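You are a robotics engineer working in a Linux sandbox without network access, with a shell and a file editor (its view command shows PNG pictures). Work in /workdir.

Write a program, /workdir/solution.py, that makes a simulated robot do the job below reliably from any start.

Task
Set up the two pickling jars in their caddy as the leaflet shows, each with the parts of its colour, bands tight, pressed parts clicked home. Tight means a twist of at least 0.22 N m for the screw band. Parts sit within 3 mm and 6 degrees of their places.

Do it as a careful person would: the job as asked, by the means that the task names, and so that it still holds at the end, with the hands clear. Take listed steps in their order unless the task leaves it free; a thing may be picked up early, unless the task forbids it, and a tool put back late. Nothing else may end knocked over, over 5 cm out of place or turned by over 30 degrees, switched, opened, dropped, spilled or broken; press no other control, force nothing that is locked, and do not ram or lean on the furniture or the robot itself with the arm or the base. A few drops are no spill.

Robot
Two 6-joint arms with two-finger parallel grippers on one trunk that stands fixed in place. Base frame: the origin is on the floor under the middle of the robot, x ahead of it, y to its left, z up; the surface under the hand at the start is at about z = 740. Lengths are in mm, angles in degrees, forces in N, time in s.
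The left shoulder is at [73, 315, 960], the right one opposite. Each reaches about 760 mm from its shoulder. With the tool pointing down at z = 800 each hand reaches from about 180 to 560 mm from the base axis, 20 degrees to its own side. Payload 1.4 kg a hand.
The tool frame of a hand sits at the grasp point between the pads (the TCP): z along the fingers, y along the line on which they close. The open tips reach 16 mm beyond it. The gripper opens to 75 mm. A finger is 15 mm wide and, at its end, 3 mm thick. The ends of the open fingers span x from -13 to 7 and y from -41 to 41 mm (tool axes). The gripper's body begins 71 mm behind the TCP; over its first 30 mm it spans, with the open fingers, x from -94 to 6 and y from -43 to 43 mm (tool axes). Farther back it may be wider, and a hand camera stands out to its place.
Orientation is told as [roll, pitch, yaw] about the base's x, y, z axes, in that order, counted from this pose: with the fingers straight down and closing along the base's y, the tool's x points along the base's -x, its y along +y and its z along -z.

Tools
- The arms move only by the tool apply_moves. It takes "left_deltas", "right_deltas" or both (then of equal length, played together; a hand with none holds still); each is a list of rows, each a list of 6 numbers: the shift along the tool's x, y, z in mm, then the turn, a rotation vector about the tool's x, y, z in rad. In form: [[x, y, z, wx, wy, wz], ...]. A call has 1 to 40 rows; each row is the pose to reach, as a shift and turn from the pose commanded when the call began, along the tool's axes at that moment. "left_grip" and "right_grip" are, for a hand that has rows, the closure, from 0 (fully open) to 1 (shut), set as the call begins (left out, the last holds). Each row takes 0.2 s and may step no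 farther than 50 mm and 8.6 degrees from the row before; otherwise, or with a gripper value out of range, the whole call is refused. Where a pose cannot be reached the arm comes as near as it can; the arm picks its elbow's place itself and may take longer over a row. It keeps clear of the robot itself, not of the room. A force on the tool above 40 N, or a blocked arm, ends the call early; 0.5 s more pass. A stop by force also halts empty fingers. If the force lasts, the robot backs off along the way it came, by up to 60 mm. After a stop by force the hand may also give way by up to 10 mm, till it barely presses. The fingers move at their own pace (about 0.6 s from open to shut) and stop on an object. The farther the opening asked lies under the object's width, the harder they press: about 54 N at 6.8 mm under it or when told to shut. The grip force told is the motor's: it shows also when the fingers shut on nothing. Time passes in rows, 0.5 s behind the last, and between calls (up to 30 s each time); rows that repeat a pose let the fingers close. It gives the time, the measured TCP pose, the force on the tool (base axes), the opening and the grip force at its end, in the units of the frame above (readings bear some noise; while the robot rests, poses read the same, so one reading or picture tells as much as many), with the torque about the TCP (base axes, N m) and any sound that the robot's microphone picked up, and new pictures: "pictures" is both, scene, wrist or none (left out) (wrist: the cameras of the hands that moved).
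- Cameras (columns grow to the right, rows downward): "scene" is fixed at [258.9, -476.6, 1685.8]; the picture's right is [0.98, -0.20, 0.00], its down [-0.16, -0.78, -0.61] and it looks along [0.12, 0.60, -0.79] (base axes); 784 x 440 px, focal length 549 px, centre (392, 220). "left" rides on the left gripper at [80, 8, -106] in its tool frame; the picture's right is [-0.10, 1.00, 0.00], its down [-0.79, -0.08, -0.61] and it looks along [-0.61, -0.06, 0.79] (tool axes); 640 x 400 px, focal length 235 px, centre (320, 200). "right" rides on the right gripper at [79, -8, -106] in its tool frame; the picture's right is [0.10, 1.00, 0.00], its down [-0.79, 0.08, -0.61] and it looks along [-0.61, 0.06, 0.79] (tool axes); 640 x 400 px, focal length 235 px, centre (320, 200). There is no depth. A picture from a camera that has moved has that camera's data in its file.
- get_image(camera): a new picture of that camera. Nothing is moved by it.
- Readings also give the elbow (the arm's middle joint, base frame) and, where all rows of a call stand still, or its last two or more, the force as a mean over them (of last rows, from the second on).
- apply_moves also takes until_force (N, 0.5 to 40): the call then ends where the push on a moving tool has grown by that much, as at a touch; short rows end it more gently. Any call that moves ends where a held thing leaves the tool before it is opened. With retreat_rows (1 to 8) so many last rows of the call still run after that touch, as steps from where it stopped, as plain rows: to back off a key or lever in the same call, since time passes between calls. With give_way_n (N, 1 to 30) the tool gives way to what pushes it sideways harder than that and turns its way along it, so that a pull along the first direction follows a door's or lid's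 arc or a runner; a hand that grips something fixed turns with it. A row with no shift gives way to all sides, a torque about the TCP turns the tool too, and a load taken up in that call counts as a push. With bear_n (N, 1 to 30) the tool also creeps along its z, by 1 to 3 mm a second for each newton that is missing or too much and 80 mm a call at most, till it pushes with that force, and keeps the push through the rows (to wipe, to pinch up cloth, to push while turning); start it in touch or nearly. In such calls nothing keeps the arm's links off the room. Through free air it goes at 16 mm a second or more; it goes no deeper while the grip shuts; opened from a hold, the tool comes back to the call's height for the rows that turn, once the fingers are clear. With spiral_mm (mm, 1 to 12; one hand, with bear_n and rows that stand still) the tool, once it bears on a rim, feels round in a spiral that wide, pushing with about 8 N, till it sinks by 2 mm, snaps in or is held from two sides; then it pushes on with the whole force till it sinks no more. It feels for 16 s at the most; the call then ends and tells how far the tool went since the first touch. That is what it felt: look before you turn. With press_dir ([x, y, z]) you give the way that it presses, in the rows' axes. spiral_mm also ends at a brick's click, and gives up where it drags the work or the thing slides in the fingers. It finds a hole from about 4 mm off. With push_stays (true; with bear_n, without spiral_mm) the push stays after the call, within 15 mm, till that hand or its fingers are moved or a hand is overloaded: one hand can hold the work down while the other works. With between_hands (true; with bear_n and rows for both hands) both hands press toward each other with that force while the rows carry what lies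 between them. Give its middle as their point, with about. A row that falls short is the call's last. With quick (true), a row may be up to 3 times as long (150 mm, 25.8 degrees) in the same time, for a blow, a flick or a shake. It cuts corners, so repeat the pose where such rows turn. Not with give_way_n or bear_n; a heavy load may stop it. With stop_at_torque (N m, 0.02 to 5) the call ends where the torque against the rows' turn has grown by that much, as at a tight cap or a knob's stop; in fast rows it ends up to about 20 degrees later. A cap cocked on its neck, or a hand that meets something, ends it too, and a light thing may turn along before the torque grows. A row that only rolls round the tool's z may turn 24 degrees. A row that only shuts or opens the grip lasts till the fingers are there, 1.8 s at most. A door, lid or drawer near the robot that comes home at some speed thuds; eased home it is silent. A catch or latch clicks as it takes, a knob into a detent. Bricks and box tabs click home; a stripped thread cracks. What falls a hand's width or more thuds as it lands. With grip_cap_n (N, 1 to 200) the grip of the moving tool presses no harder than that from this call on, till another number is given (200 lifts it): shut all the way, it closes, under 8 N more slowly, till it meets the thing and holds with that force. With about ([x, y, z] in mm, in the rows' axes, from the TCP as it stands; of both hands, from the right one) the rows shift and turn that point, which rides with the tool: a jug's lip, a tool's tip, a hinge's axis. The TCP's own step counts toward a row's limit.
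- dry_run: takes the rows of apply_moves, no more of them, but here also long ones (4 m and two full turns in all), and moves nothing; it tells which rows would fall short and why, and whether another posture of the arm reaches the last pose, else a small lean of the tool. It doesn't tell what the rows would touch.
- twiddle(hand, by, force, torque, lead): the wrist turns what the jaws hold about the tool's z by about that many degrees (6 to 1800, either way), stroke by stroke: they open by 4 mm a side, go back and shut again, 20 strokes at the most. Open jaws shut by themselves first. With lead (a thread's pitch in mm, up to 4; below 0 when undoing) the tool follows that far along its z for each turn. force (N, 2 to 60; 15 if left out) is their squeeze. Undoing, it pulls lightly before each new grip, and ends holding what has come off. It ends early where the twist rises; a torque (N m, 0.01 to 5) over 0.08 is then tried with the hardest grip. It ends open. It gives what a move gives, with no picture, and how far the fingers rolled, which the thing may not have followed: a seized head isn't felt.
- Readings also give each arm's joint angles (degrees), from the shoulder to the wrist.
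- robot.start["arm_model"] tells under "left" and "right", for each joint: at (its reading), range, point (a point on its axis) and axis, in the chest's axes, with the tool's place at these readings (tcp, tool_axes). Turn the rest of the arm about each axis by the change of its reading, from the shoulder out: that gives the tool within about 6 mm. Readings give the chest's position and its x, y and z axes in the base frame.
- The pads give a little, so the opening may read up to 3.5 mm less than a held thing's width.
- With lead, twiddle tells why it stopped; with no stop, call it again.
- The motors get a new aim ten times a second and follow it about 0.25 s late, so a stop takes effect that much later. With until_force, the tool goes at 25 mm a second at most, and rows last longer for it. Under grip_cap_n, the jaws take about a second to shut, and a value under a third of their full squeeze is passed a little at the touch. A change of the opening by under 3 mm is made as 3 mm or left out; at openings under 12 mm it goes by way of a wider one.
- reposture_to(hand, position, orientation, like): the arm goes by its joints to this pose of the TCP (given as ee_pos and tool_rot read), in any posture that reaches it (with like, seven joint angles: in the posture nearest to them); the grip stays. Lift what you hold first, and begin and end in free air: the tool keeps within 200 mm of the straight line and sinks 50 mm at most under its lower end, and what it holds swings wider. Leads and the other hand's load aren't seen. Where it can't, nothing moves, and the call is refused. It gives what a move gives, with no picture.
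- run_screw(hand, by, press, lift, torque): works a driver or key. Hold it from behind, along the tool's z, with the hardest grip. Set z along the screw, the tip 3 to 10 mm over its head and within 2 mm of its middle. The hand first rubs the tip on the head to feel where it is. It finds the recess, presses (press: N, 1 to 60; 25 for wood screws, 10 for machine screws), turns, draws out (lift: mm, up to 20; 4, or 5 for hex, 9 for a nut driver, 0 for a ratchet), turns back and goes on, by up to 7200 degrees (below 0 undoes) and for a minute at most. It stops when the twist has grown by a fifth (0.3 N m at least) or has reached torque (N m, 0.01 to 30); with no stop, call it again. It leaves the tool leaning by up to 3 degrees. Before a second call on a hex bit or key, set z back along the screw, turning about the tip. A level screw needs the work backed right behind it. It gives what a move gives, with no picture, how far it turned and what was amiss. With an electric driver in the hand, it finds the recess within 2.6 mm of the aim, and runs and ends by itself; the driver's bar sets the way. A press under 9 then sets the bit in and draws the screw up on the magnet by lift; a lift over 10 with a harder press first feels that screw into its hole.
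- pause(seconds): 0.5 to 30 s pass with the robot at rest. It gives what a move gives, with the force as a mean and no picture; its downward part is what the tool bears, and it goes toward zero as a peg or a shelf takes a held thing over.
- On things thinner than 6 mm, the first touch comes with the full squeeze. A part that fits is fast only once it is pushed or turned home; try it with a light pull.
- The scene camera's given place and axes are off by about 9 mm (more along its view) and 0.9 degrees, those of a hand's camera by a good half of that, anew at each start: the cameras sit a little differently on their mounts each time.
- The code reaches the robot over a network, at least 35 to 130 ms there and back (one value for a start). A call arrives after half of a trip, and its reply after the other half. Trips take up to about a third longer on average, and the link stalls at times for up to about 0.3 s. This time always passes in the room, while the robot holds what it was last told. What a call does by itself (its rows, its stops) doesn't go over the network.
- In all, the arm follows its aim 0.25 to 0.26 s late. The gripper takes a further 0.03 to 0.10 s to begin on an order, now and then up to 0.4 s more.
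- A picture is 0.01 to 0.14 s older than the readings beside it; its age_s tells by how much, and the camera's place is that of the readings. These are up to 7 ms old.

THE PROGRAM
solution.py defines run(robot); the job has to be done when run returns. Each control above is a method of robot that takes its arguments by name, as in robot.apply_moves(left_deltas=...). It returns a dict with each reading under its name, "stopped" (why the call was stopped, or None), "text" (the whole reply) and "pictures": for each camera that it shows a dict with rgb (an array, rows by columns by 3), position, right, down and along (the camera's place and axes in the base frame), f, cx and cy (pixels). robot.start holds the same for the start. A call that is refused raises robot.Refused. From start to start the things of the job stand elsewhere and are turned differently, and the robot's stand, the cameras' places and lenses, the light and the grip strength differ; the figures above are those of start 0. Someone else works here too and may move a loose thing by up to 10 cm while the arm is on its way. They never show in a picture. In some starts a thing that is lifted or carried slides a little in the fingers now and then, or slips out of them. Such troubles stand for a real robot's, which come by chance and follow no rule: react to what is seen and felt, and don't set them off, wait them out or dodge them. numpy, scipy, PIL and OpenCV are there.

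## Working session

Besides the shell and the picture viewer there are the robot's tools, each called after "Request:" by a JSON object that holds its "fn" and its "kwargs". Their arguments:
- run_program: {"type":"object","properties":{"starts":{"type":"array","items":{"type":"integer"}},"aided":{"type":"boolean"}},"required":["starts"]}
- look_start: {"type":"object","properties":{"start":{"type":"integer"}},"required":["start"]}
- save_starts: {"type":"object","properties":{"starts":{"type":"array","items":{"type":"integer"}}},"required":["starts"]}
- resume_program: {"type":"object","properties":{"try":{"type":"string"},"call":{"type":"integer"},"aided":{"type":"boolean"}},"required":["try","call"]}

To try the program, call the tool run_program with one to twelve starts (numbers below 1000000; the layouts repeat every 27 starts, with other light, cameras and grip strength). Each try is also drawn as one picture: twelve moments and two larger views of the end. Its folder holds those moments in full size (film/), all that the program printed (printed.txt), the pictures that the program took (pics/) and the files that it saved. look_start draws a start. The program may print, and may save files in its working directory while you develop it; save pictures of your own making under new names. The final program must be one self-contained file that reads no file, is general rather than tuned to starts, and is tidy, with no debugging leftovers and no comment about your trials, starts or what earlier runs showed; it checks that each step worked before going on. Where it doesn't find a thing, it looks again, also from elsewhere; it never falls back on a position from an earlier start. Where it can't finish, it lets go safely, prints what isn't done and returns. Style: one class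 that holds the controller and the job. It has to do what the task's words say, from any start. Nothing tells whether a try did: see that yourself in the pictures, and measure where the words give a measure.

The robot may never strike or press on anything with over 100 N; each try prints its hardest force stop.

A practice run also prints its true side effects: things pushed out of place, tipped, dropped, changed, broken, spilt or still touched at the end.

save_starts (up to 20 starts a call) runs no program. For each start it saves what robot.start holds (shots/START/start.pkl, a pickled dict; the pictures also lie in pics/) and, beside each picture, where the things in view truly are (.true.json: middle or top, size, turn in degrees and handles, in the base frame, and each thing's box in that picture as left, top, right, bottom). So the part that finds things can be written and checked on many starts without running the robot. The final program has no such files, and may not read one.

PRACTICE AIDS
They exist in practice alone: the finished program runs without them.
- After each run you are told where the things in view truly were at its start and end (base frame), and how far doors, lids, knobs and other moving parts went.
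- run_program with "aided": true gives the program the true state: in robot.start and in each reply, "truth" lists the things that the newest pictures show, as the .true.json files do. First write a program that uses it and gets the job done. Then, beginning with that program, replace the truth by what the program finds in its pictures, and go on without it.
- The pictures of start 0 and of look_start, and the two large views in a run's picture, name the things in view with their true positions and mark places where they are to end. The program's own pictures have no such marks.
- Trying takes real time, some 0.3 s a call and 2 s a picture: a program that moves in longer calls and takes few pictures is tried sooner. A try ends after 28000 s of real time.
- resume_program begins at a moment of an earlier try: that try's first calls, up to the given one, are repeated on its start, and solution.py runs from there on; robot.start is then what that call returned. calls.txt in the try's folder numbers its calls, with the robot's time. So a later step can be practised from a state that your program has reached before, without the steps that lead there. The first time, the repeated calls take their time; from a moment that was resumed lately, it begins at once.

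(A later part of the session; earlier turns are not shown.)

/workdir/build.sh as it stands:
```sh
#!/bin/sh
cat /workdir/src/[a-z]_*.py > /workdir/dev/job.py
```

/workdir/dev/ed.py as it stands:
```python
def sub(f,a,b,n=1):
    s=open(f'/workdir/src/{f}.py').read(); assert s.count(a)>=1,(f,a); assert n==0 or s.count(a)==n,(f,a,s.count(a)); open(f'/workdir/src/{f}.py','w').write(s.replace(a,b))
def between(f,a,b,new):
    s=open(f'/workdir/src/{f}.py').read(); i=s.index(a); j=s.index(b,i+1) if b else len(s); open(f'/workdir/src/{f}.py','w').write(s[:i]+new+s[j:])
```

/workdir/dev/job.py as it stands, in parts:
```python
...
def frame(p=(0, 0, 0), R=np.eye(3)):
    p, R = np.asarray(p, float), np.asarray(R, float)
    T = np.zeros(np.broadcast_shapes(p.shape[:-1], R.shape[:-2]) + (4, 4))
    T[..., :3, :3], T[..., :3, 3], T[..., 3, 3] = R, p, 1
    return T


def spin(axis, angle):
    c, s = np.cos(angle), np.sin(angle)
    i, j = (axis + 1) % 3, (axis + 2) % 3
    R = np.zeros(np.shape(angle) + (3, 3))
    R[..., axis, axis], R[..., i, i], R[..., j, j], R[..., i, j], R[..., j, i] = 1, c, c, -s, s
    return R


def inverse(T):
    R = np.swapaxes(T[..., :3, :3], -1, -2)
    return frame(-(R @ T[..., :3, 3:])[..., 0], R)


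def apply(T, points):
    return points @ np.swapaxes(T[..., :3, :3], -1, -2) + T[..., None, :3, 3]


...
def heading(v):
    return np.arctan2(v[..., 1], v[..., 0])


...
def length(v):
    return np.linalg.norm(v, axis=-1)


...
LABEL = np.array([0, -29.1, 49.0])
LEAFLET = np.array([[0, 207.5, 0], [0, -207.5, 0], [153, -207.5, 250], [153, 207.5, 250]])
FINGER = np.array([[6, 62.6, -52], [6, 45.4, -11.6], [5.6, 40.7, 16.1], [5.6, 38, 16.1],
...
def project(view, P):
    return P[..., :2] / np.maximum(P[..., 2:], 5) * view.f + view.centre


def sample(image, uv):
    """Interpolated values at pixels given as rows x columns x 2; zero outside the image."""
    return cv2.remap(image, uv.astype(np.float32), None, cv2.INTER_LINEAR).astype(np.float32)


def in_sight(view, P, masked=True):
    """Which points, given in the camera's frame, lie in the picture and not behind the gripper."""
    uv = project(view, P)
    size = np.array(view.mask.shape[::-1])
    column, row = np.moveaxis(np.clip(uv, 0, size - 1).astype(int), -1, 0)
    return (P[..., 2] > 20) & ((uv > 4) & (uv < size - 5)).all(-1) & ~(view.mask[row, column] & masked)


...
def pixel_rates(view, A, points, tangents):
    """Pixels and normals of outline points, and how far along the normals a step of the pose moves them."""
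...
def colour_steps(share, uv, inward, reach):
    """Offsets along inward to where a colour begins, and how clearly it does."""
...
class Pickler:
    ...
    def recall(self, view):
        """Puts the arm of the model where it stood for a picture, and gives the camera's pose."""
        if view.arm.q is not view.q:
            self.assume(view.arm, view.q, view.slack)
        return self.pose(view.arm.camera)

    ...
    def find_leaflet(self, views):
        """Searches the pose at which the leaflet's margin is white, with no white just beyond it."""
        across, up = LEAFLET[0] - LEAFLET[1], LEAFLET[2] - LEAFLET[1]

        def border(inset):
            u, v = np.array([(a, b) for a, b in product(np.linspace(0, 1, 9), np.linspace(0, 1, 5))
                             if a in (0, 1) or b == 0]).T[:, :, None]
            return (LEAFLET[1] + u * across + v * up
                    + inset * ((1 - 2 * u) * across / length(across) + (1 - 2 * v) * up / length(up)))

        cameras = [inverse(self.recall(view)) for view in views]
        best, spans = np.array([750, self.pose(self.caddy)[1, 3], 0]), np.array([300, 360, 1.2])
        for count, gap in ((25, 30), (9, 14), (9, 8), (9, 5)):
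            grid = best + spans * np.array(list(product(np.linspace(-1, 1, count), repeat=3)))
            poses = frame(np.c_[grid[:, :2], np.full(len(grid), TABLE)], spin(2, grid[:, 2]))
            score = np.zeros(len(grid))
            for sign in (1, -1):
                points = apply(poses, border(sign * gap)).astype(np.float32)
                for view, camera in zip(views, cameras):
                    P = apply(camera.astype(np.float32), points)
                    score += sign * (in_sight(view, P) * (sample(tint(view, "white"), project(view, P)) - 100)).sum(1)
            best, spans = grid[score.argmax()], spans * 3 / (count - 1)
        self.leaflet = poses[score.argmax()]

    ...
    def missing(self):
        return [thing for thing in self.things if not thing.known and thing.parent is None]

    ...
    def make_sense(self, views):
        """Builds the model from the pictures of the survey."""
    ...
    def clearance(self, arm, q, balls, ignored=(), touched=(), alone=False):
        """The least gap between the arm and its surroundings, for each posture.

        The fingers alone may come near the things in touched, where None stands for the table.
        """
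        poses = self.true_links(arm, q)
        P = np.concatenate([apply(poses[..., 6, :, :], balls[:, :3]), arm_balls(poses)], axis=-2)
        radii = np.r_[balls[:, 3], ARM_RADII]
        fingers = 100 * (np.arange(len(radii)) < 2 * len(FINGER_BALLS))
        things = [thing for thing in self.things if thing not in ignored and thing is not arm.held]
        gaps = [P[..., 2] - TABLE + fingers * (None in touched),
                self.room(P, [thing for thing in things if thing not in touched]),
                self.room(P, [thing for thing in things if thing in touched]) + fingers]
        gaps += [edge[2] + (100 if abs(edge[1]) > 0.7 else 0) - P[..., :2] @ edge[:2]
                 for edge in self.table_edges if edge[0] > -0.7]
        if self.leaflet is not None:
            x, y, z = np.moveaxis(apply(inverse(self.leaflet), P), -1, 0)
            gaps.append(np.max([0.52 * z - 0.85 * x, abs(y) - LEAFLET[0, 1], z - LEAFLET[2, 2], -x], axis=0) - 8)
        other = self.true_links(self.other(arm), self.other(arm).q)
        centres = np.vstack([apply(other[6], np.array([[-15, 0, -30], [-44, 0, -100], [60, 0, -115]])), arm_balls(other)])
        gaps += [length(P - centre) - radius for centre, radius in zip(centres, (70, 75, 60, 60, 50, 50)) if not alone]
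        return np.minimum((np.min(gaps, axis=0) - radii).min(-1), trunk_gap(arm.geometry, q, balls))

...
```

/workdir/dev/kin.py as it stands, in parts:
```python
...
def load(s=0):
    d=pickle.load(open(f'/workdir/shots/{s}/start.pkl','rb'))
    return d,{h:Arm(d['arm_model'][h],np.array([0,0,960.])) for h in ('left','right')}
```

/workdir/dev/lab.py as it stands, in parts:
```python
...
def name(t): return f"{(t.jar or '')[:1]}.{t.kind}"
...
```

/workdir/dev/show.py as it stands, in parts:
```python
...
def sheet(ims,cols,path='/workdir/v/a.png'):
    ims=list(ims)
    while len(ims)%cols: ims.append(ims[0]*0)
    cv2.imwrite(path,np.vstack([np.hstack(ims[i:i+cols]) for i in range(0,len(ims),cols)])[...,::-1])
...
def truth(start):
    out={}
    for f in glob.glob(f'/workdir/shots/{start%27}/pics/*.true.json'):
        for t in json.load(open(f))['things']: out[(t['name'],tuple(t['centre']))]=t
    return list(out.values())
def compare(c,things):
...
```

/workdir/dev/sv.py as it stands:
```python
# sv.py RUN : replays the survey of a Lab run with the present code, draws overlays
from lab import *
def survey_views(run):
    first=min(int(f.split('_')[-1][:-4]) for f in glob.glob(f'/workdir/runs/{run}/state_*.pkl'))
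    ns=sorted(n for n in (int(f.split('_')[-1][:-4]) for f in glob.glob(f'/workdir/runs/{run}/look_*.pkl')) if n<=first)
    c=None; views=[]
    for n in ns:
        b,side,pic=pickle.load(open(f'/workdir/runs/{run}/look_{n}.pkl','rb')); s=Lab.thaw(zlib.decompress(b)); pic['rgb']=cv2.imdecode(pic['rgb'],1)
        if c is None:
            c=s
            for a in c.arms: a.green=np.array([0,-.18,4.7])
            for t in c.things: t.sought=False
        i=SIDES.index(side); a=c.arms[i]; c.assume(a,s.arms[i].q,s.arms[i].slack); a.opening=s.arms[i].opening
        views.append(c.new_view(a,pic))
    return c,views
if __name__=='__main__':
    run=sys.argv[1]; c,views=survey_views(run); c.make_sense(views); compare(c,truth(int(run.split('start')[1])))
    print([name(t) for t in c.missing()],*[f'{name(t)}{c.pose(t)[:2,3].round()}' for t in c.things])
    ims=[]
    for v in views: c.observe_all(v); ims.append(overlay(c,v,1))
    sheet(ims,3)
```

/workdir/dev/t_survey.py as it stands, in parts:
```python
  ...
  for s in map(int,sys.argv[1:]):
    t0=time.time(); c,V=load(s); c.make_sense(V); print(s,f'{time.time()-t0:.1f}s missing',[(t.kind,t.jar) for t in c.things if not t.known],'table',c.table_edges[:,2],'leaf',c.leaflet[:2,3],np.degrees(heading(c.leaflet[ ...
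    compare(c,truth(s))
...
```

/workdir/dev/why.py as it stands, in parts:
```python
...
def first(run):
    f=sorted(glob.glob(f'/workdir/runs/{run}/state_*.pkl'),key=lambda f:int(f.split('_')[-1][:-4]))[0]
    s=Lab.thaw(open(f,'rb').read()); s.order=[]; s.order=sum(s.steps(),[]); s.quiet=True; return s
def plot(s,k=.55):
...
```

```bash
cd /workdir/dev; cat > svall.py <<'E'
# svall.py RUN.. : survey replays, summary only
from sv import *
for run in sys.argv[1:]:
    print('==',run,flush=True)
    try:
        c,views=survey_views(run); c.make_sense(views); compare(c,truth(int(run.split('start')[1]))); print('  missing',[name(t) for t in c.missing()],len(views),flush=True)
    except Exception as e: print('ERR',repr(e))
E
(python svall.py $(cat A.txt) 028_start28 028_start29 028_start32 > /tmp/sa.txt 2>&1 &) ; python svall.py $(cat B.txt) 028_start33 028_start34 028_start35 028_start46 > /tmp/sb.txt 2>&1; sleep 20; cut -c1-200 /tmp/sa.txt /tmp/sb.txt
```

```text
== 025_start0
  shift 4.0 rot 0.34 rms 1.86 max 3.8 cabbage jar; jar.cad 0 cab.jar 89[-4.0, 0.0, 0.0, 4.0] car.jar -90[0.0, 2.0, -4.0, -4.0] pur.air -0
  missing [] 12
== 025_start2
  shift 1.7 rot -0.11 rms 2.47 max 3.9 purple jar lid; jar.cad 0 cab.jar 178[0.0, 0.0, 2.9, -4.0] car.jar 92[0.0, -4.0, -4.0, 3.4] pur.air -1
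  missing [] 12
== 025_start4
  shift 5.0 rot -0.64 rms 2.99 max 5.4 purple airlock; jar.cad 1 cab.jar -90[-2.0, 0.0, -4.0, -4.0] car.jar -180[0.0, -4.0, 4.0, -3.0] pur.air -1
  missing [] 12
== 025_start6
  shift 1.0 rot -0.16 rms 1.83 max 3.1 orange jar lid; jar.cad -0 cab.jar -89[-2.0, 0.0, -4.0, -4.0] car.jar 1[0.0, -4.0, -4.0, 0.0] pur.air -0
  missing [] 12
== 026_start8
WRONG purple airlock [509.0, 438.0, 756.0] [341.59 661.64 756.49]
MISSING purple dust cap [362.0, 646.0, 747.0]
  shift 13.2 rot -0.83 rms 2.05 max 3.9 cabbage jar; jar.cad -0 cab.jar 90[0.0, 0.0, -4.0, 1.5] car.jar 89[0.0, -3.0, -4.0, 4.0]
  missing ['p.cap'] 24
== 026_start10
MISSING cabbage jar [229.0, 442.0, 791.0]
WRONG pickle weight [191.0, 309.0, 754.0] [320.26 -94.57 753.78]
  shift 5.2 rot -0.15 rms 2.08 max 4.5 carrot jar; jar.cad -0 car.jar -180[0.0, -4.0, 4.0, -4.0] pur.air 0
  missing ['p.jar', 'o.weight'] 27
== 026_start12
  shift 5.3 rot -1.08 rms 1.85 max 3.5 float bell; jar.cad -0 cab.jar 88[0.0, -3.0, -4.0, 4.0] car.jar -90[0.0, 0.0, -4.0, -4.0] pur.air 1
  missing ['o.airlock'] 12
== 026_start14
  shift 4.0 rot 0.77 rms 2.87 max 5.0 screw band; jar.cad -0 cab.jar -89[-2.0, 0.0, 0.0, -4.0] car.jar -180[0.0, 0.0, 4.0, -4.0] pur.air -1
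  missing [] 12
== 026_start16
  shift 9.3 rot -0.04 rms 1.86 max 3.9 carrot jar; jar.cad 0 cab.jar 91[-4.0, 0.0, -4.0, 4.0] car.jar 90[0.0, -3.9, -4.0, 0.0] pur.air -1
  missing [] 12
== 027_start18
  shift 2.9 rot -0.02 rms 2.27 max 4.0 carrot jar; jar.cad 0 cab.jar 91[-2.8, 0.0, -4.0, 4.0] car.jar 88[0.0, -4.0, -4.0, 0.0] pur.air -0
  missing [] 12
== 027_start20
  shift 9.1 rot -0.12 rms 3.48 max 5.5 orange grommet; jar.cad -0 cab.jar 88[0.0, 0.0, -4.0, 4.0] car.jar -180[0.0, 0.0, 3.2, -4.0] pur.air 1
  missing [] 12
== 027_start22
  shift 7.0 rot 0.31 rms 2.16 max 4.9 carrot jar; jar.cad 0 cab.jar -1[0.0, -2.0, -4.0, -4.0] car.jar -2[0.0, -2.0, -4.0, 0.0] pur.air 1
  missing [] 12
== 027_start24
  shift 21.7 rot 0.36 rms 3.84 max 7.1 cabbage jar; jar.cad -0 cab.jar -1[2.0, 0.0, -4.0, -4.0] car.jar 92[-4.0, 0.0, -4.0, 3.1] pur.air 0
  missing [] 12
== 027_start26
  shift 11.4 rot 0.76 rms 2.87 max 5.5 purple grommet; jar.cad -0 cab.jar -180[0.0, -3.0, -0.5, -4.0] car.jar -89[0.0, 3.5, -4.0, 0.0] pur.air 0
  missing [] 12
== 028_start28
  shift 9.5 rot 0.33 rms 1.85 max 3.1 float bell; jar.cad -0 cab.jar 92[-3.2, 0.0, -4.0, 4.0] car.jar -180[0.0, 0.0, 4.0, -4.0] pur.air 1
  missing [] 12
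== 028_start29
  shift 1.7 rot 0.08 rms 1.65 max 2.7 purple jar lid; jar.cad -0 cab.jar 180[0.0, 0.0, 4.0, -4.0] car.jar 91[0.0, -4.0, -4.0, 3.5] pur.air -0
  missing [] 12
== 028_start32
  shift 11.2 rot -0.48 rms 1.91 max 3.4 float bell; jar.cad 0 cab.jar -0[4.0, 0.0, -2.9, -4.0] car.jar 90[0.0, -4.0, 0.0, 0.0] pur.air -0
  missing [] 12
== 025_start1
  shift 10.0 rot 0.80 rms 3.20 max 5.8 purple jar lid; jar.cad -0 cab.jar 92[-2.9, 0.0, -4.0, 4.0] car.jar 179[0.0, 0.0, 4.0, -4.0] pur.air -1
  missing [] 12
== 025_start3
  shift 9.8 rot -1.14 rms 3.04 max 4.6 purple dust cap; jar.cad 0 cab.jar -90[0.0, 0.0, -4.0, -3.2] car.jar 88[0.0, 0.0, -4.0, 4.0] pur.air -1
  missing [] 12
== 025_start5
  shift 10.4 rot -0.71 rms 1.78 max 3.1 float bell; jar.cad 0 cab.jar -1[4.0, 0.0, -4.0, -4.0] car.jar 91[0.0, -4.0, 0.0, 1.2] pur.air -0
  missing [] 12
== 025_start7
  shift 4.1 rot -0.42 rms 1.54 max 2.5 cabbage jar; jar.cad 0 cab.jar 90[0.0, 0.0, -4.0, 3.7] car.jar -179[0.0, 0.0, 4.0, -4.0] pur.air 0
  missing [] 12
== 026_start9
  shift 9.1 rot -0.38 rms 5.96 max 9.5 screw band; jar.cad 0 cab.jar -91[-4.0, 0.0, 0.0, -4.0] car.jar -176[0.0, -4.0, 0.2, -4.0] pur.air -0
  missing [] 12
== 026_start11
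  shift 4.7 rot -0.82 rms 1.87 max 3.8 cabbage jar; jar.cad -0 cab.jar -91[0.0, -2.0, -4.0, -4.0] car.jar -90[0.0, 4.0, -4.0, -4.0] pur.air -0
  missing [] 12
== 024_start13
  shift 3.0 rot 0.21 rms 3.05 max 5.0 purple jar lid; jar.cad 0 cab.jar -180[-4.0, 0.0, 4.0, -4.0] car.jar 1[0.0, -2.0, -4.0, -4.0] pur.air 0
  missing [] 12
== 026_start15
WRONG screw band [431.0, -459.0, 747.0] [739.6  113.11 747.45]
  shift 6.0 rot -0.01 rms 2.47 max 3.9 carrot jar; jar.cad 0 cab.jar -179[0.0, 0.0, 4.0, -4.0] car.jar 1[0.0, 0.0, -4.0, -4.0] pur.air 1
  missing ['o.band'] 24
== 027_start17
  shift 7.5 rot 0.05 rms 2.53 max 4.2 screw band; jar.cad -0 cab.jar 89[0.0, 0.0, -4.0, 4.0] car.jar 3[1.8, 0.0, -4.0, -4.0] pur.air -0
  missing [] 12
== 024_start19
  shift 6.1 rot 0.85 rms 1.65 max 2.8 orange jar lid; jar.cad -0 cab.jar -89[-4.0, 0.0, -4.0, -4.0] car.jar -89[0.0, 1.4, -4.0, -4.0] pur.air -0
  missing [] 12
== 027_start21
  shift 7.5 rot 0.02 rms 1.94 max 3.4 screw band; jar.cad 0 cab.jar 90[-3.0, 0.0, -3.0, 4.0] car.jar -1[0.0, 0.0, -4.0, -4.0] pur.air 1
  missing [] 24
== 027_start23
  shift 5.1 rot -0.32 rms 3.44 max 7.1 carrot jar; jar.cad 1 cab.jar -2[4.0, 0.0, -4.0, -4.0] car.jar -180[0.0, -4.0, 1.5, 0.0] pur.air 0
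  missing [] 12
== 024_start25
  shift 18.9 rot -0.42 rms 2.86 max 4.7 screw band; jar.cad 1 cab.jar 177[0.0, -4.0, 4.0, -4.0] car.jar -179[-2.0, 0.0, 2.0, -4.0] pur.air 0 ora.air -0
  missing [] 12
== 028_start33
  shift 1.0 rot -0.03 rms 1.83 max 3.0 carrot jar; jar.cad -0 cab.jar -91[-3.0, 0.0, -4.0, -4.0] car.jar -1[0.0, -4.0, -4.0, 0.0] pur.air 0
  missing [] 12
== 028_start34
  shift 2.4 rot -0.58 rms 2.04 max 3.5 cabbage jar; jar.cad 0 cab.jar 92[-2.0, 0.0, -4.0, 4.0] car.jar -179[0.0, 0.0, 4.0, -4.0] pur.air 1
  missing [] 12
== 028_start35
  shift 4.4 rot -0.03 rms 1.75 max 2.9 cabbage jar; jar.cad 0 cab.jar 90[0.0, 0.0, -4.0, 3.9] car.jar 89[0.0, -2.0, -4.0, 1.3] pur.air -1
  missing [] 15
== 028_start46
  shift 5.9 rot 0.85 rms 1.76 max 3.2 orange jar lid; jar.cad -0 cab.jar -91[-4.0, 0.0, -4.0, -4.0] car.jar -91[0.0, -0.8, -4.0, -4.0] pur.air -0
  missing [] 12
```

```bash
cd /workdir/dev; cat > /tmp/t.py <<'E'
from why import *
s=first('025_start3')
for a in s.arms: print(np.degrees(a.geometry.limits).round().tolist(), a.geometry.points.tolist(), a.geometry.tcp)
ims=[plot(first(r)) for r in ('025_start3','026_start15','024_start25','027_start26')]
sheet(ims,2)
E
PYTHONPATH=. python /tmp/t.py
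```

```text
Traceback (most recent call last):
  File "/tmp/t.py", line 1, in <module>
    from why import *
  File "/workdir/dev/why.py", line 1, in <module>
    from lab import *
  File "/workdir/dev/lab.py", line 6, in <module>
    from show import *
  File "/workdir/dev/show.py", line 1, in <module>
    import numpy as np, cv2, json, glob
ModuleNotFoundError: No module named 'cv2'
```

View /workdir/v/a.png

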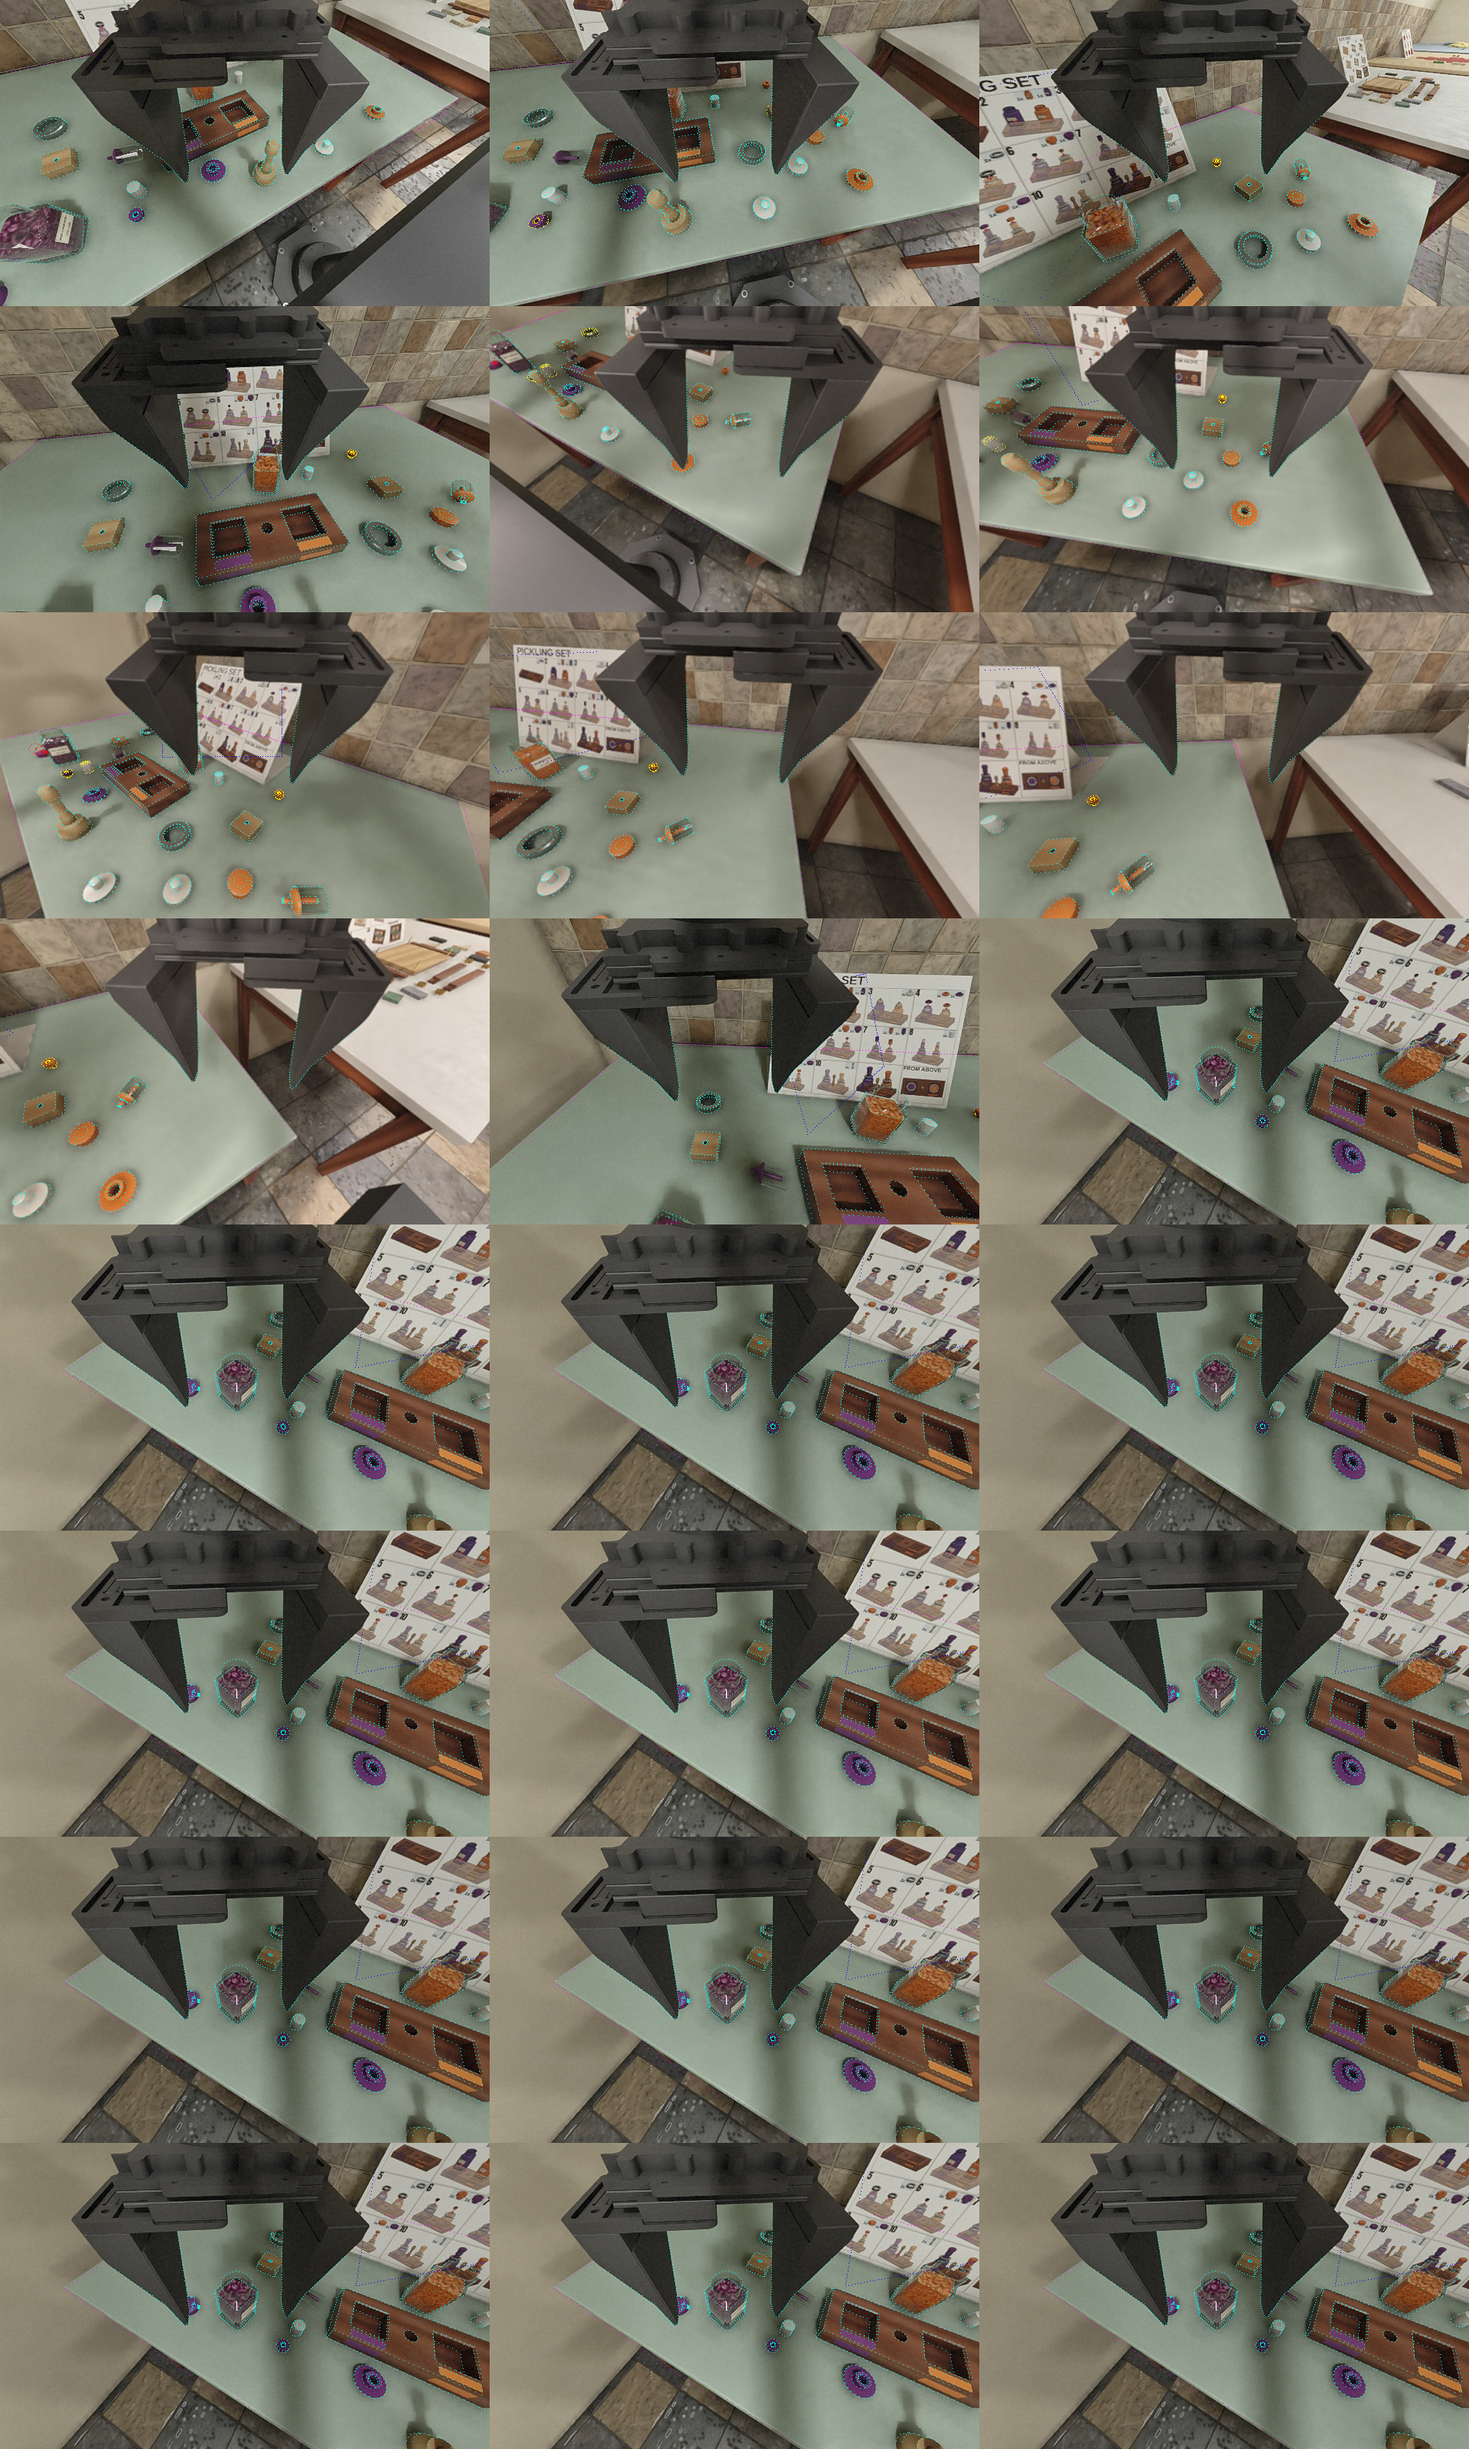

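```bash
cd /workdir/dev; echo $PYTHONPATH; cat > cache.py <<'E'
# cache.py RUN.. : replays surveys and keeps model + views for quick tests
from sv import *
os.makedirs('/workdir/v/cache',exist_ok=True)
def cached(run):
    c,views=pickle.load(open(f'/workdir/v/cache/{run}.pkl','rb'))
    for t in c.things: t.form=SHAPES[t.kind]
    for v in views: v.tints={}
    return c,views
if __name__=='__main__':
  for run in sys.argv[1:]:
    c,views=survey_views(run); views=views[:12]; c.make_sense(views)
    for v in views: v.tints={}
    pickle.dump((c,views),open(f'/workdir/v/cache/{run}.pkl','wb'))
E
(python cache.py $(cat A.txt) 028_start28 028_start29 028_start32 028_start37 > /tmp/sa.txt 2>&1 &) ; python cache.py $(cat B.txt) 028_start33 028_start34 028_start35 028_start46 > /tmp/sb.txt 2>&1; sleep 15; cat /tmp/sa.txt /tmp/sb.txt; ls ../v/cache | wc -l; du -sh ../v/cache; df -h /workdir | tail -1
```

```text
35
1.1G	../v/cache
/dev/vda        252G  6.0G   76G   8% /
```

```bash
cd /workdir/dev; cat > leaf.py <<'E'
from cache import *
runs=sorted((f.split('/')[-1][:-4] for f in glob.glob('/workdir/v/cache/*.pkl')),key=lambda r:int(r.split('start')[1])%27)
if len(sys.argv)>2: runs=[r for r in runs if r.split('start')[1] in sys.argv[2:]]
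ims=[]
for run in runs:
    c,views=cached(run); t0=time.time()
    if sys.argv[1]=='new': c.find_leaflet(views)
    X=np.vstack([np.linspace(a,b,50) for a,b in zip(LEAFLET,np.roll(LEAFLET,1,0))])
    X2=np.array([LEAFLET[1]+u*(LEAFLET[0]-LEAFLET[1])+v*(LEAFLET[2]-LEAFLET[1]) for u in np.linspace(0,1,9) for v in (0,.1,.3,.6)])
    v=max(views,key=lambda v:in_sight(v,apply(inverse(c.recall(v))@c.leaflet,X2)).sum())
    P=apply(inverse(c.recall(v))@c.leaflet,X); im=v.rgb.copy()
    for p in project(v,P[in_sight(v,P)]): cv2.circle(im,tuple(np.int32(p).tolist()),2,(0,0,255),-1)
    im=cv2.resize(im[::-1,::-1],None,fx=.5,fy=.5,interpolation=cv2.INTER_AREA); cv2.putText(im,run.split('start')[1],(5,190),0,.6,(255,255,0),2); ims.append(im)
    print(run.split('start')[1],c.leaflet[:2,3].round(),np.degrees(heading(c.leaflet[:3,0])).round(),'caddy',c.caddy.local[:2,3].round(),np.degrees(heading(c.caddy.local[:3,0])).round(),'far edge',[(e[2].round(),np.degrees(heading(e)).round()) for e in c.table_edges if e[0]>.7],f'{time.time()-t0:.1f}s')
sheet(ims,6)
E
python leaf.py old | sed 's/np.float64//g'
```

```text
0 [640. 121.] 8.0 caddy [467. 172.] -91.0 far edge [((925.0), (-1.0))] 0.0s
28 [ 700. -105.] -5.0 caddy [499. -55.] -92.0 far edge [((990.0), (0.0))] 0.0s
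1 [ 701. -106.] -6.0 caddy [498. -57.] -92.0 far edge [((1000.0), (0.0))] 0.0s
29 [678. 185.] 13.0 caddy [465. 206.] -99.0 far edge [((930.0), (0.0))] 0.0s
2 [680. 186.] 14.0 caddy [465. 208.] -99.0 far edge [((940.0), (0.0))] 0.0s
3 [ 769. -218.] 3.0 caddy [ 556. -191.] -89.0 far edge [((1032.0), (1.0))] 0.0s
4 [680.  -1.] 15.0 caddy [455.  12.] -82.0 far edge [((937.0), (1.0))] 0.0s
5 [647. -64.] 2.0 caddy [453. -70.] -94.0 far edge [((948.0), (2.0))] 0.0s
32 [647. -68.] 2.0 caddy [454. -71.] -94.0 far edge [((940.0), (0.0))] 0.0s
6 [ 716. -234.] 4.0 caddy [ 552. -207.] 118.0 far edge [((980.0), (0.0))] 0.0s
33 [ 715. -234.] 4.0 caddy [ 552. -207.] 118.0 far edge [((980.0), (0.0))] 0.0s
7 [ 652. -264.] 1.0 caddy [ 431. -172.] 93.0 far edge [((925.0), (1.0))] 0.0s
34 [ 653. -270.] 2.0 caddy [ 433. -174.] 93.0 far edge [((925.0), (1.0))] 0.0s
35 [707. 206.] -3.0 caddy [493. 254.] -89.0 far edge [((980.0), (0.0))] 0.0s
8 [712. 206.] -4.0 caddy [499. 253.] -89.0 far edge [((980.0), (0.0))] 0.0s
9 [ 668. -166.] -7.0 caddy [ 456. -147.] -95.0 far edge [((960.0), (0.0))] 0.0s
37 [620. 141.] -3.0 caddy [367. 168.] 84.0 far edge [((880.0), (0.0))] 0.0s
10 [616. 139.] -3.0 caddy [364. 169.] 84.0 far edge [((880.0), (0.0))] 0.0s
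11 [690.   9.] -1.0 caddy [503. -95.] -89.0 far edge [((985.0), (1.0))] 0.0s
12 [ 590. -225.] -2.0 caddy [ 426. -123.] -90.0 far edge [((883.0), (1.0))] 0.0s
13 [730. -41.] 0.0 caddy [516. -91.] -99.0 far edge [((990.0), (0.0))] 0.0s
14 [662. 332.] 1.0 caddy [498. 203.] -89.0 far edge [((979.0), (-1.0))] 0.0s
15 [ 676. -202.] -2.0 caddy [ 557. -145.] -104.0 far edge [((990.0), (0.0))] 0.0s
16 [ 649. -203.] 3.0 caddy [ 473. -244.] -83.0 far edge [((940.0), (0.0))] 0.0s
17 [648. -47.] -2.0 caddy [446. -55.] -90.0 far edge [((930.0), (0.0))] 0.0s
18 [ 709. -172.] 6.0 caddy [ 471. -148.] -94.0 far edge [((980.0), (0.0))] 0.0s
19 [ 674. -122.] 5.0 caddy [378. -32.] -177.0 far edge [((928.0), (-1.0))] 0.0s
46 [ 674. -128.] 6.0 caddy [378. -32.] -177.0 far edge [((930.0), (0.0))] 0.0s
20 [701. -58.] 10.0 caddy [454. -42.] 89.0 far edge [((970.0), (0.0))] 0.0s
21 [660. -68.] 6.0 caddy [437. -72.] 96.0 far edge [((930.0), (0.0))] 0.0s
22 [693. -14.] 3.0 caddy [ 512. -103.] -90.0 far edge [((990.0), (0.0))] 0.0s
23 [ 696. -143.] -2.0 caddy [ 541. -110.] -84.0 far edge [((980.0), (0.0))] 0.0s
24 [ 732. -218.] -11.0 caddy [ 539. -251.] -99.0 far edge [((1010.0), (0.0))] 0.0s
25 [750. -18.] -1.0 caddy [607. -47.] -94.0 far edge [((1050.0), (0.0))] 0.0s
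26 [ 777. -247.] -5.0 caddy [ 566. -202.] -92.0 far edge [((1050.0), (0.0))] 0.0s
```

View /workdir/v/a.png

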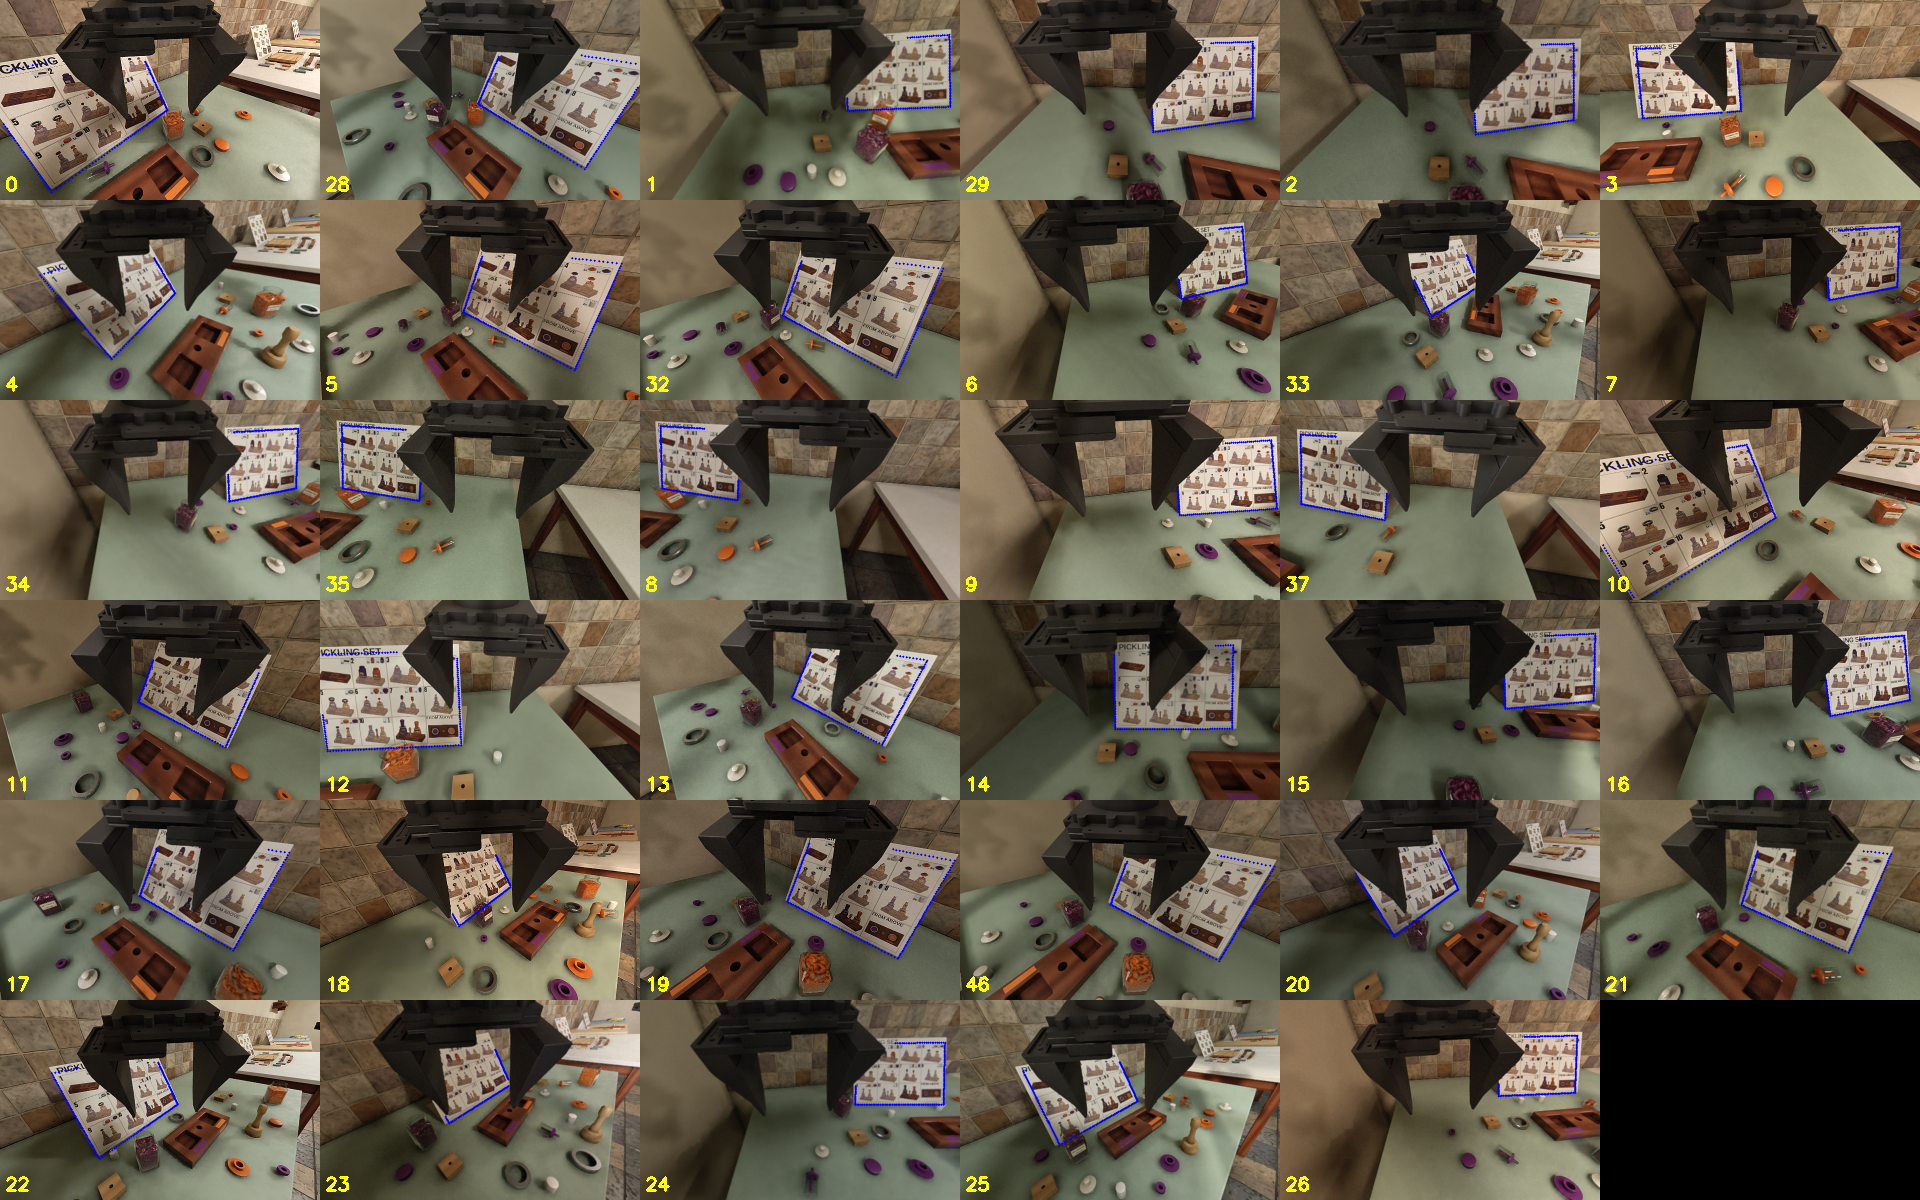

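```bash
cd /workdir/dev; cat > leaf2.py <<'E'
from cache import *
from scipy.optimize import least_squares
runs=sorted((f.split('/')[-1][:-4] for f in glob.glob('/workdir/v/cache/*.pkl')),key=lambda r:int(r.split('start')[1])%27)
def corners4(p):
    x,y,yaw,w,h,ln=p; T=frame([x,y,TABLE],spin(2,yaw/100)); ln=ln/100
    return apply(T,np.array([[0,w,0],[0,-w,0],[h*np.sin(ln),-w,h*np.cos(ln)],[h*np.sin(ln),w,h*np.cos(ln)]]))
def border(p):
    C=corners4(p); s=np.linspace(.05,.95,15)[:,None]
    return np.vstack([a+s*(b-a) for a,b in zip(C,np.roll(C,1,0))]),np.repeat(np.roll(C,1,0)-C,15,0),C.mean(0)
for run in runs:
    c,views=cached(run); cams=[inverse(c.recall(v)) for v in views]
    p=np.r_[c.leaflet[:2,3],100*heading(c.leaflet[:3,0]),212,305,100*np.arctan2(153,250)]
    for reach in (14,8,5,4):
        X,D,M=border(p); obs=[]
        for v,A in zip(views,cams):
            P=apply(A,X); ok=in_sight(v,P)
            if not ok.any(): continue
            uv,n,_=pixel_rates(v,A,X,D/length(D)[:,None]); n=n*np.sign(((project(v,apply(A,X+.05*(M-X)))-uv)*n).sum(1))[:,None]
            img=np.uint8(np.clip(128+90*(np.log(v.rgb[...,2]+4.)-np.log(np.median(sample(v.rgb,(uv+6*n)[ok][None])[0,:,2])+4))*3,0,255))
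            o,cl=colour_steps(img,uv,n,reach); ok&=(cl>.2)&in_sight(v,apply(A,X-.08*(M-X)))
            obs.append((v,A,ok,(uv+o[:,None]*n)[ok],n[ok]))
        def res(p):
            X=border(p)[0]; return np.concatenate([((project(v,apply(A,X[ok]))-uv)*n).sum(1) for v,A,ok,uv,n in obs])
        r=least_squares(res,p,loss='cauchy',f_scale=reach/4); p=r.x
    print(run.split('start')[1],'shift',(p[:2]-c.leaflet[:2,3]).round(),'yaw',np.degrees(p[2]/100-heading(c.leaflet[:3,0])).round(1),'w,h,lean',p[3].round(),p[4].round(),np.degrees(p[5]/100).round(1),'n',len(r.fun),np.median(abs(r.fun)).round(2))
E
python leaf2.py
```

```text
0 shift [ 6. -6.] yaw -0.3 w,h,lean 212.0 303.0 28.4 n 202 0.29
28 shift [4. 2.] yaw 1.1 w,h,lean 212.0 303.0 28.2 n 179 0.26
1 shift [ 3. -0.] yaw 1.6 w,h,lean 212.0 304.0 28.5 n 176 0.27
29 shift [ 7. -6.] yaw -0.1 w,h,lean 212.0 303.0 28.1 n 179 0.29
2 shift [ 6. -2.] yaw -1.4 w,h,lean 214.0 305.0 28.5 n 177 0.3
3 shift [3. 7.] yaw 0.7 w,h,lean 213.0 305.0 28.3 n 201 0.26
4 shift [ 5. -5.] yaw -0.6 w,h,lean 212.0 305.0 28.7 n 237 0.72
5 shift [3. 4.] yaw 1.1 w,h,lean 211.0 304.0 28.5 n 210 0.3
32 shift [4. 6.] yaw 1.0 w,h,lean 211.0 304.0 28.5 n 211 0.27
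6 shift [3. 3.] yaw 1.0 w,h,lean 212.0 303.0 28.0 n 194 0.29
33 shift [3. 4.] yaw 1.1 w,h,lean 212.0 303.0 28.4 n 192 0.28
7 shift [4. 2.] yaw 1.4 w,h,lean 213.0 304.0 28.5 n 204 0.27
34 shift [5. 7.] yaw 0.6 w,h,lean 213.0 305.0 28.7 n 209 0.3
35 shift [4. 7.] yaw -0.1 w,h,lean 212.0 304.0 28.4 n 164 0.33
8 shift [5. 5.] yaw 0.1 w,h,lean 213.0 304.0 28.5 n 169 0.31
9 shift [  4. -13.] yaw 0.8 w,h,lean 215.0 310.0 27.8 n 178 0.74
37 shift [ 1. -3.] yaw -0.6 w,h,lean 211.0 304.0 28.3 n 227 0.33
10 shift [ 3. -2.] yaw -0.9 w,h,lean 211.0 304.0 28.4 n 208 0.29
11 shift [ 5. -3.] yaw -1.5 w,h,lean 211.0 304.0 28.3 n 221 0.25
12 shift [ 4. -4.] yaw -0.7 w,h,lean 212.0 304.0 28.1 n 195 0.31
13 shift [ 5. -6.] yaw -1.4 w,h,lean 212.0 304.0 28.0 n 244 0.26
14 shift [ 4. -5.] yaw -1.4 w,h,lean 213.0 305.0 28.6 n 202 0.27
15 shift [  6. -10.] yaw 0.3 w,h,lean 211.0 305.0 28.5 n 180 0.27
16 shift [ 3. -1.] yaw 0.9 w,h,lean 211.0 303.0 28.5 n 204 0.27
17 shift [4. 2.] yaw 1.0 w,h,lean 212.0 305.0 28.0 n 252 0.28
18 shift [3. 1.] yaw 0.8 w,h,lean 213.0 305.0 28.8 n 145 0.27
19 shift [3. 3.] yaw 1.0 w,h,lean 211.0 303.0 28.6 n 216 0.29
46 shift [3. 8.] yaw 0.7 w,h,lean 211.0 304.0 28.6 n 227 0.26
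20 shift [10. -9.] yaw 0.3 w,h,lean 214.0 306.0 28.9 n 206 0.3
21 shift [0. 7.] yaw 0.6 w,h,lean 212.0 304.0 28.3 n 208 0.28
22 shift [ 6. -3.] yaw -0.8 w,h,lean 212.0 303.0 28.4 n 241 0.26
23 shift [6. 9.] yaw 0.0 w,h,lean 213.0 305.0 27.8 n 196 0.32
24 shift [5. 3.] yaw 0.8 w,h,lean 213.0 307.0 28.4 n 208 0.36
25 shift [4. 8.] yaw 0.5 w,h,lean 212.0 304.0 28.1 n 225 0.27
26 shift [ 3. -7.] yaw -0.6 w,h,lean 213.0 305.0 28.7 n 192 0.28
```

```bash
cd /workdir/dev; python - <<'E'
from ed import *
sub('b_shapes',"[[0, 207.5, 0], [0, -207.5, 0], [153, -207.5, 250], [153, 207.5, 250]]","[[0, 212, 0], [0, -212, 0], [145, -212, 267], [145, 212, 267]]")
sub('f_move',"0.52 * z - 0.85 * x","0.48 * z - 0.88 * x")
sub('e_model',"np.array([300, 360, 1.2])","np.array([300, 360, 0.6])")
E
../build.sh; sed -i 's/    c,views=cached(run); cams=/    c,views=cached(run); c.find_leaflet(views); cams=/; s/100\*np.arctan2(153,250)/49.6/' leaf2.py; python leaf2.py | cut -d' ' -f1-8 | sed 's/w,h.*//' | paste - - - -
```

```text
0 shift [ 4. -2.] yaw 0.5 	28 shift [ 4. -5.] yaw 1.0 	1 shift [ 1. -1.] yaw 0.7 	29 shift [5. 1.] yaw -0.0 
2 shift [5. 3.] yaw -0.5 	3 shift [ 4. -1.] yaw 0.1 	4 shift [ 3. -1.] yaw 0.1 	5 shift [4. 1.] yaw 0.3 
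32 shift [ 3. -1.] yaw 0.4 	6 shift [2. 0.] yaw 0.4 	33 shift [ 2. -1.] yaw 0.6 	7 shift [ 3. -2.] yaw 0.6 
34 shift [ 2. -1.] yaw 0.5 	35 shift [5. 3.] yaw -1.0 	8 shift [6. 3.] yaw -0.3 	9 shift [ 4. -8.] yaw 0.8 
37 shift [3. 1.] yaw -0.5 	10 shift [2. 1.] yaw 0.7 	11 shift [4. 2.] yaw -0.8 	12 shift [ 4. -0.] yaw 0.2 
13 shift [ 6. -2.] yaw 0.1 	14 shift [3. 3.] yaw -0.9 	15 shift [ 6. -4.] yaw -0.0 	16 shift [2. 0.] yaw 0.8 
17 shift [ 2. -1.] yaw -0.7 	18 shift [ 3. -4.] yaw 1.2 	19 shift [ 5. -3.] yaw 0.9 	46 shift [ 4. -3.] yaw 0.5 
20 shift [ 3. -7.] yaw 4.2 	21 shift [ 4. -2.] yaw -0.0 	22 shift [4. 1.] yaw 0.0 	23 shift [ 4. -2.] yaw -0.9 
24 shift [ 5. -3.] yaw 0.5 	25 shift [ 3. -1.] yaw 1.8 	26 shift [ 2. -2.] yaw 0.3 	
```

```bash
cd /workdir/dev; cat > t6.py <<'E'
from why import *
s=first('025_start3')
for a in s.arms: print(np.degrees(a.geometry.limits).round().tolist(), a.geometry.points.tolist(), a.geometry.tcp)
ims=[plot(first(r)) for r in ('025_start3','026_start15','024_start25','027_start26')]
sheet(ims,2,'/workdir/v/b.png')
E
python t6.py
```

```text
[[-173.0, 148.0], [-88.0, 118.0], [-71.0, 85.0], [-165.0, -2.0], [-88.0, 88.0], [-118.0, 118.0]] [[60.0, 300.0, 919.0], [80.0, 300.0, 960.0], [80.0, 300.0, 1224.0], [325.0, 300.0, 1284.0], [325.0, 300.0, 1210.0], [325.0, 300.0, 1210.0]] [ 281.03  300.   1043.69]
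[[-148.0, 173.0], [-88.0, 118.0], [-71.0, 85.0], [-165.0, -2.0], [-88.0, 88.0], [-118.0, 118.0]] [[60.0, -300.0, 919.0], [80.0, -300.0, 960.0], [80.0, -300.0, 1224.0], [325.0, -300.0, 1284.0], [325.0, -300.0, 1210.0], [325.0, -300.0, 1210.0]] [ 281.03 -299.96 1043.66]
```

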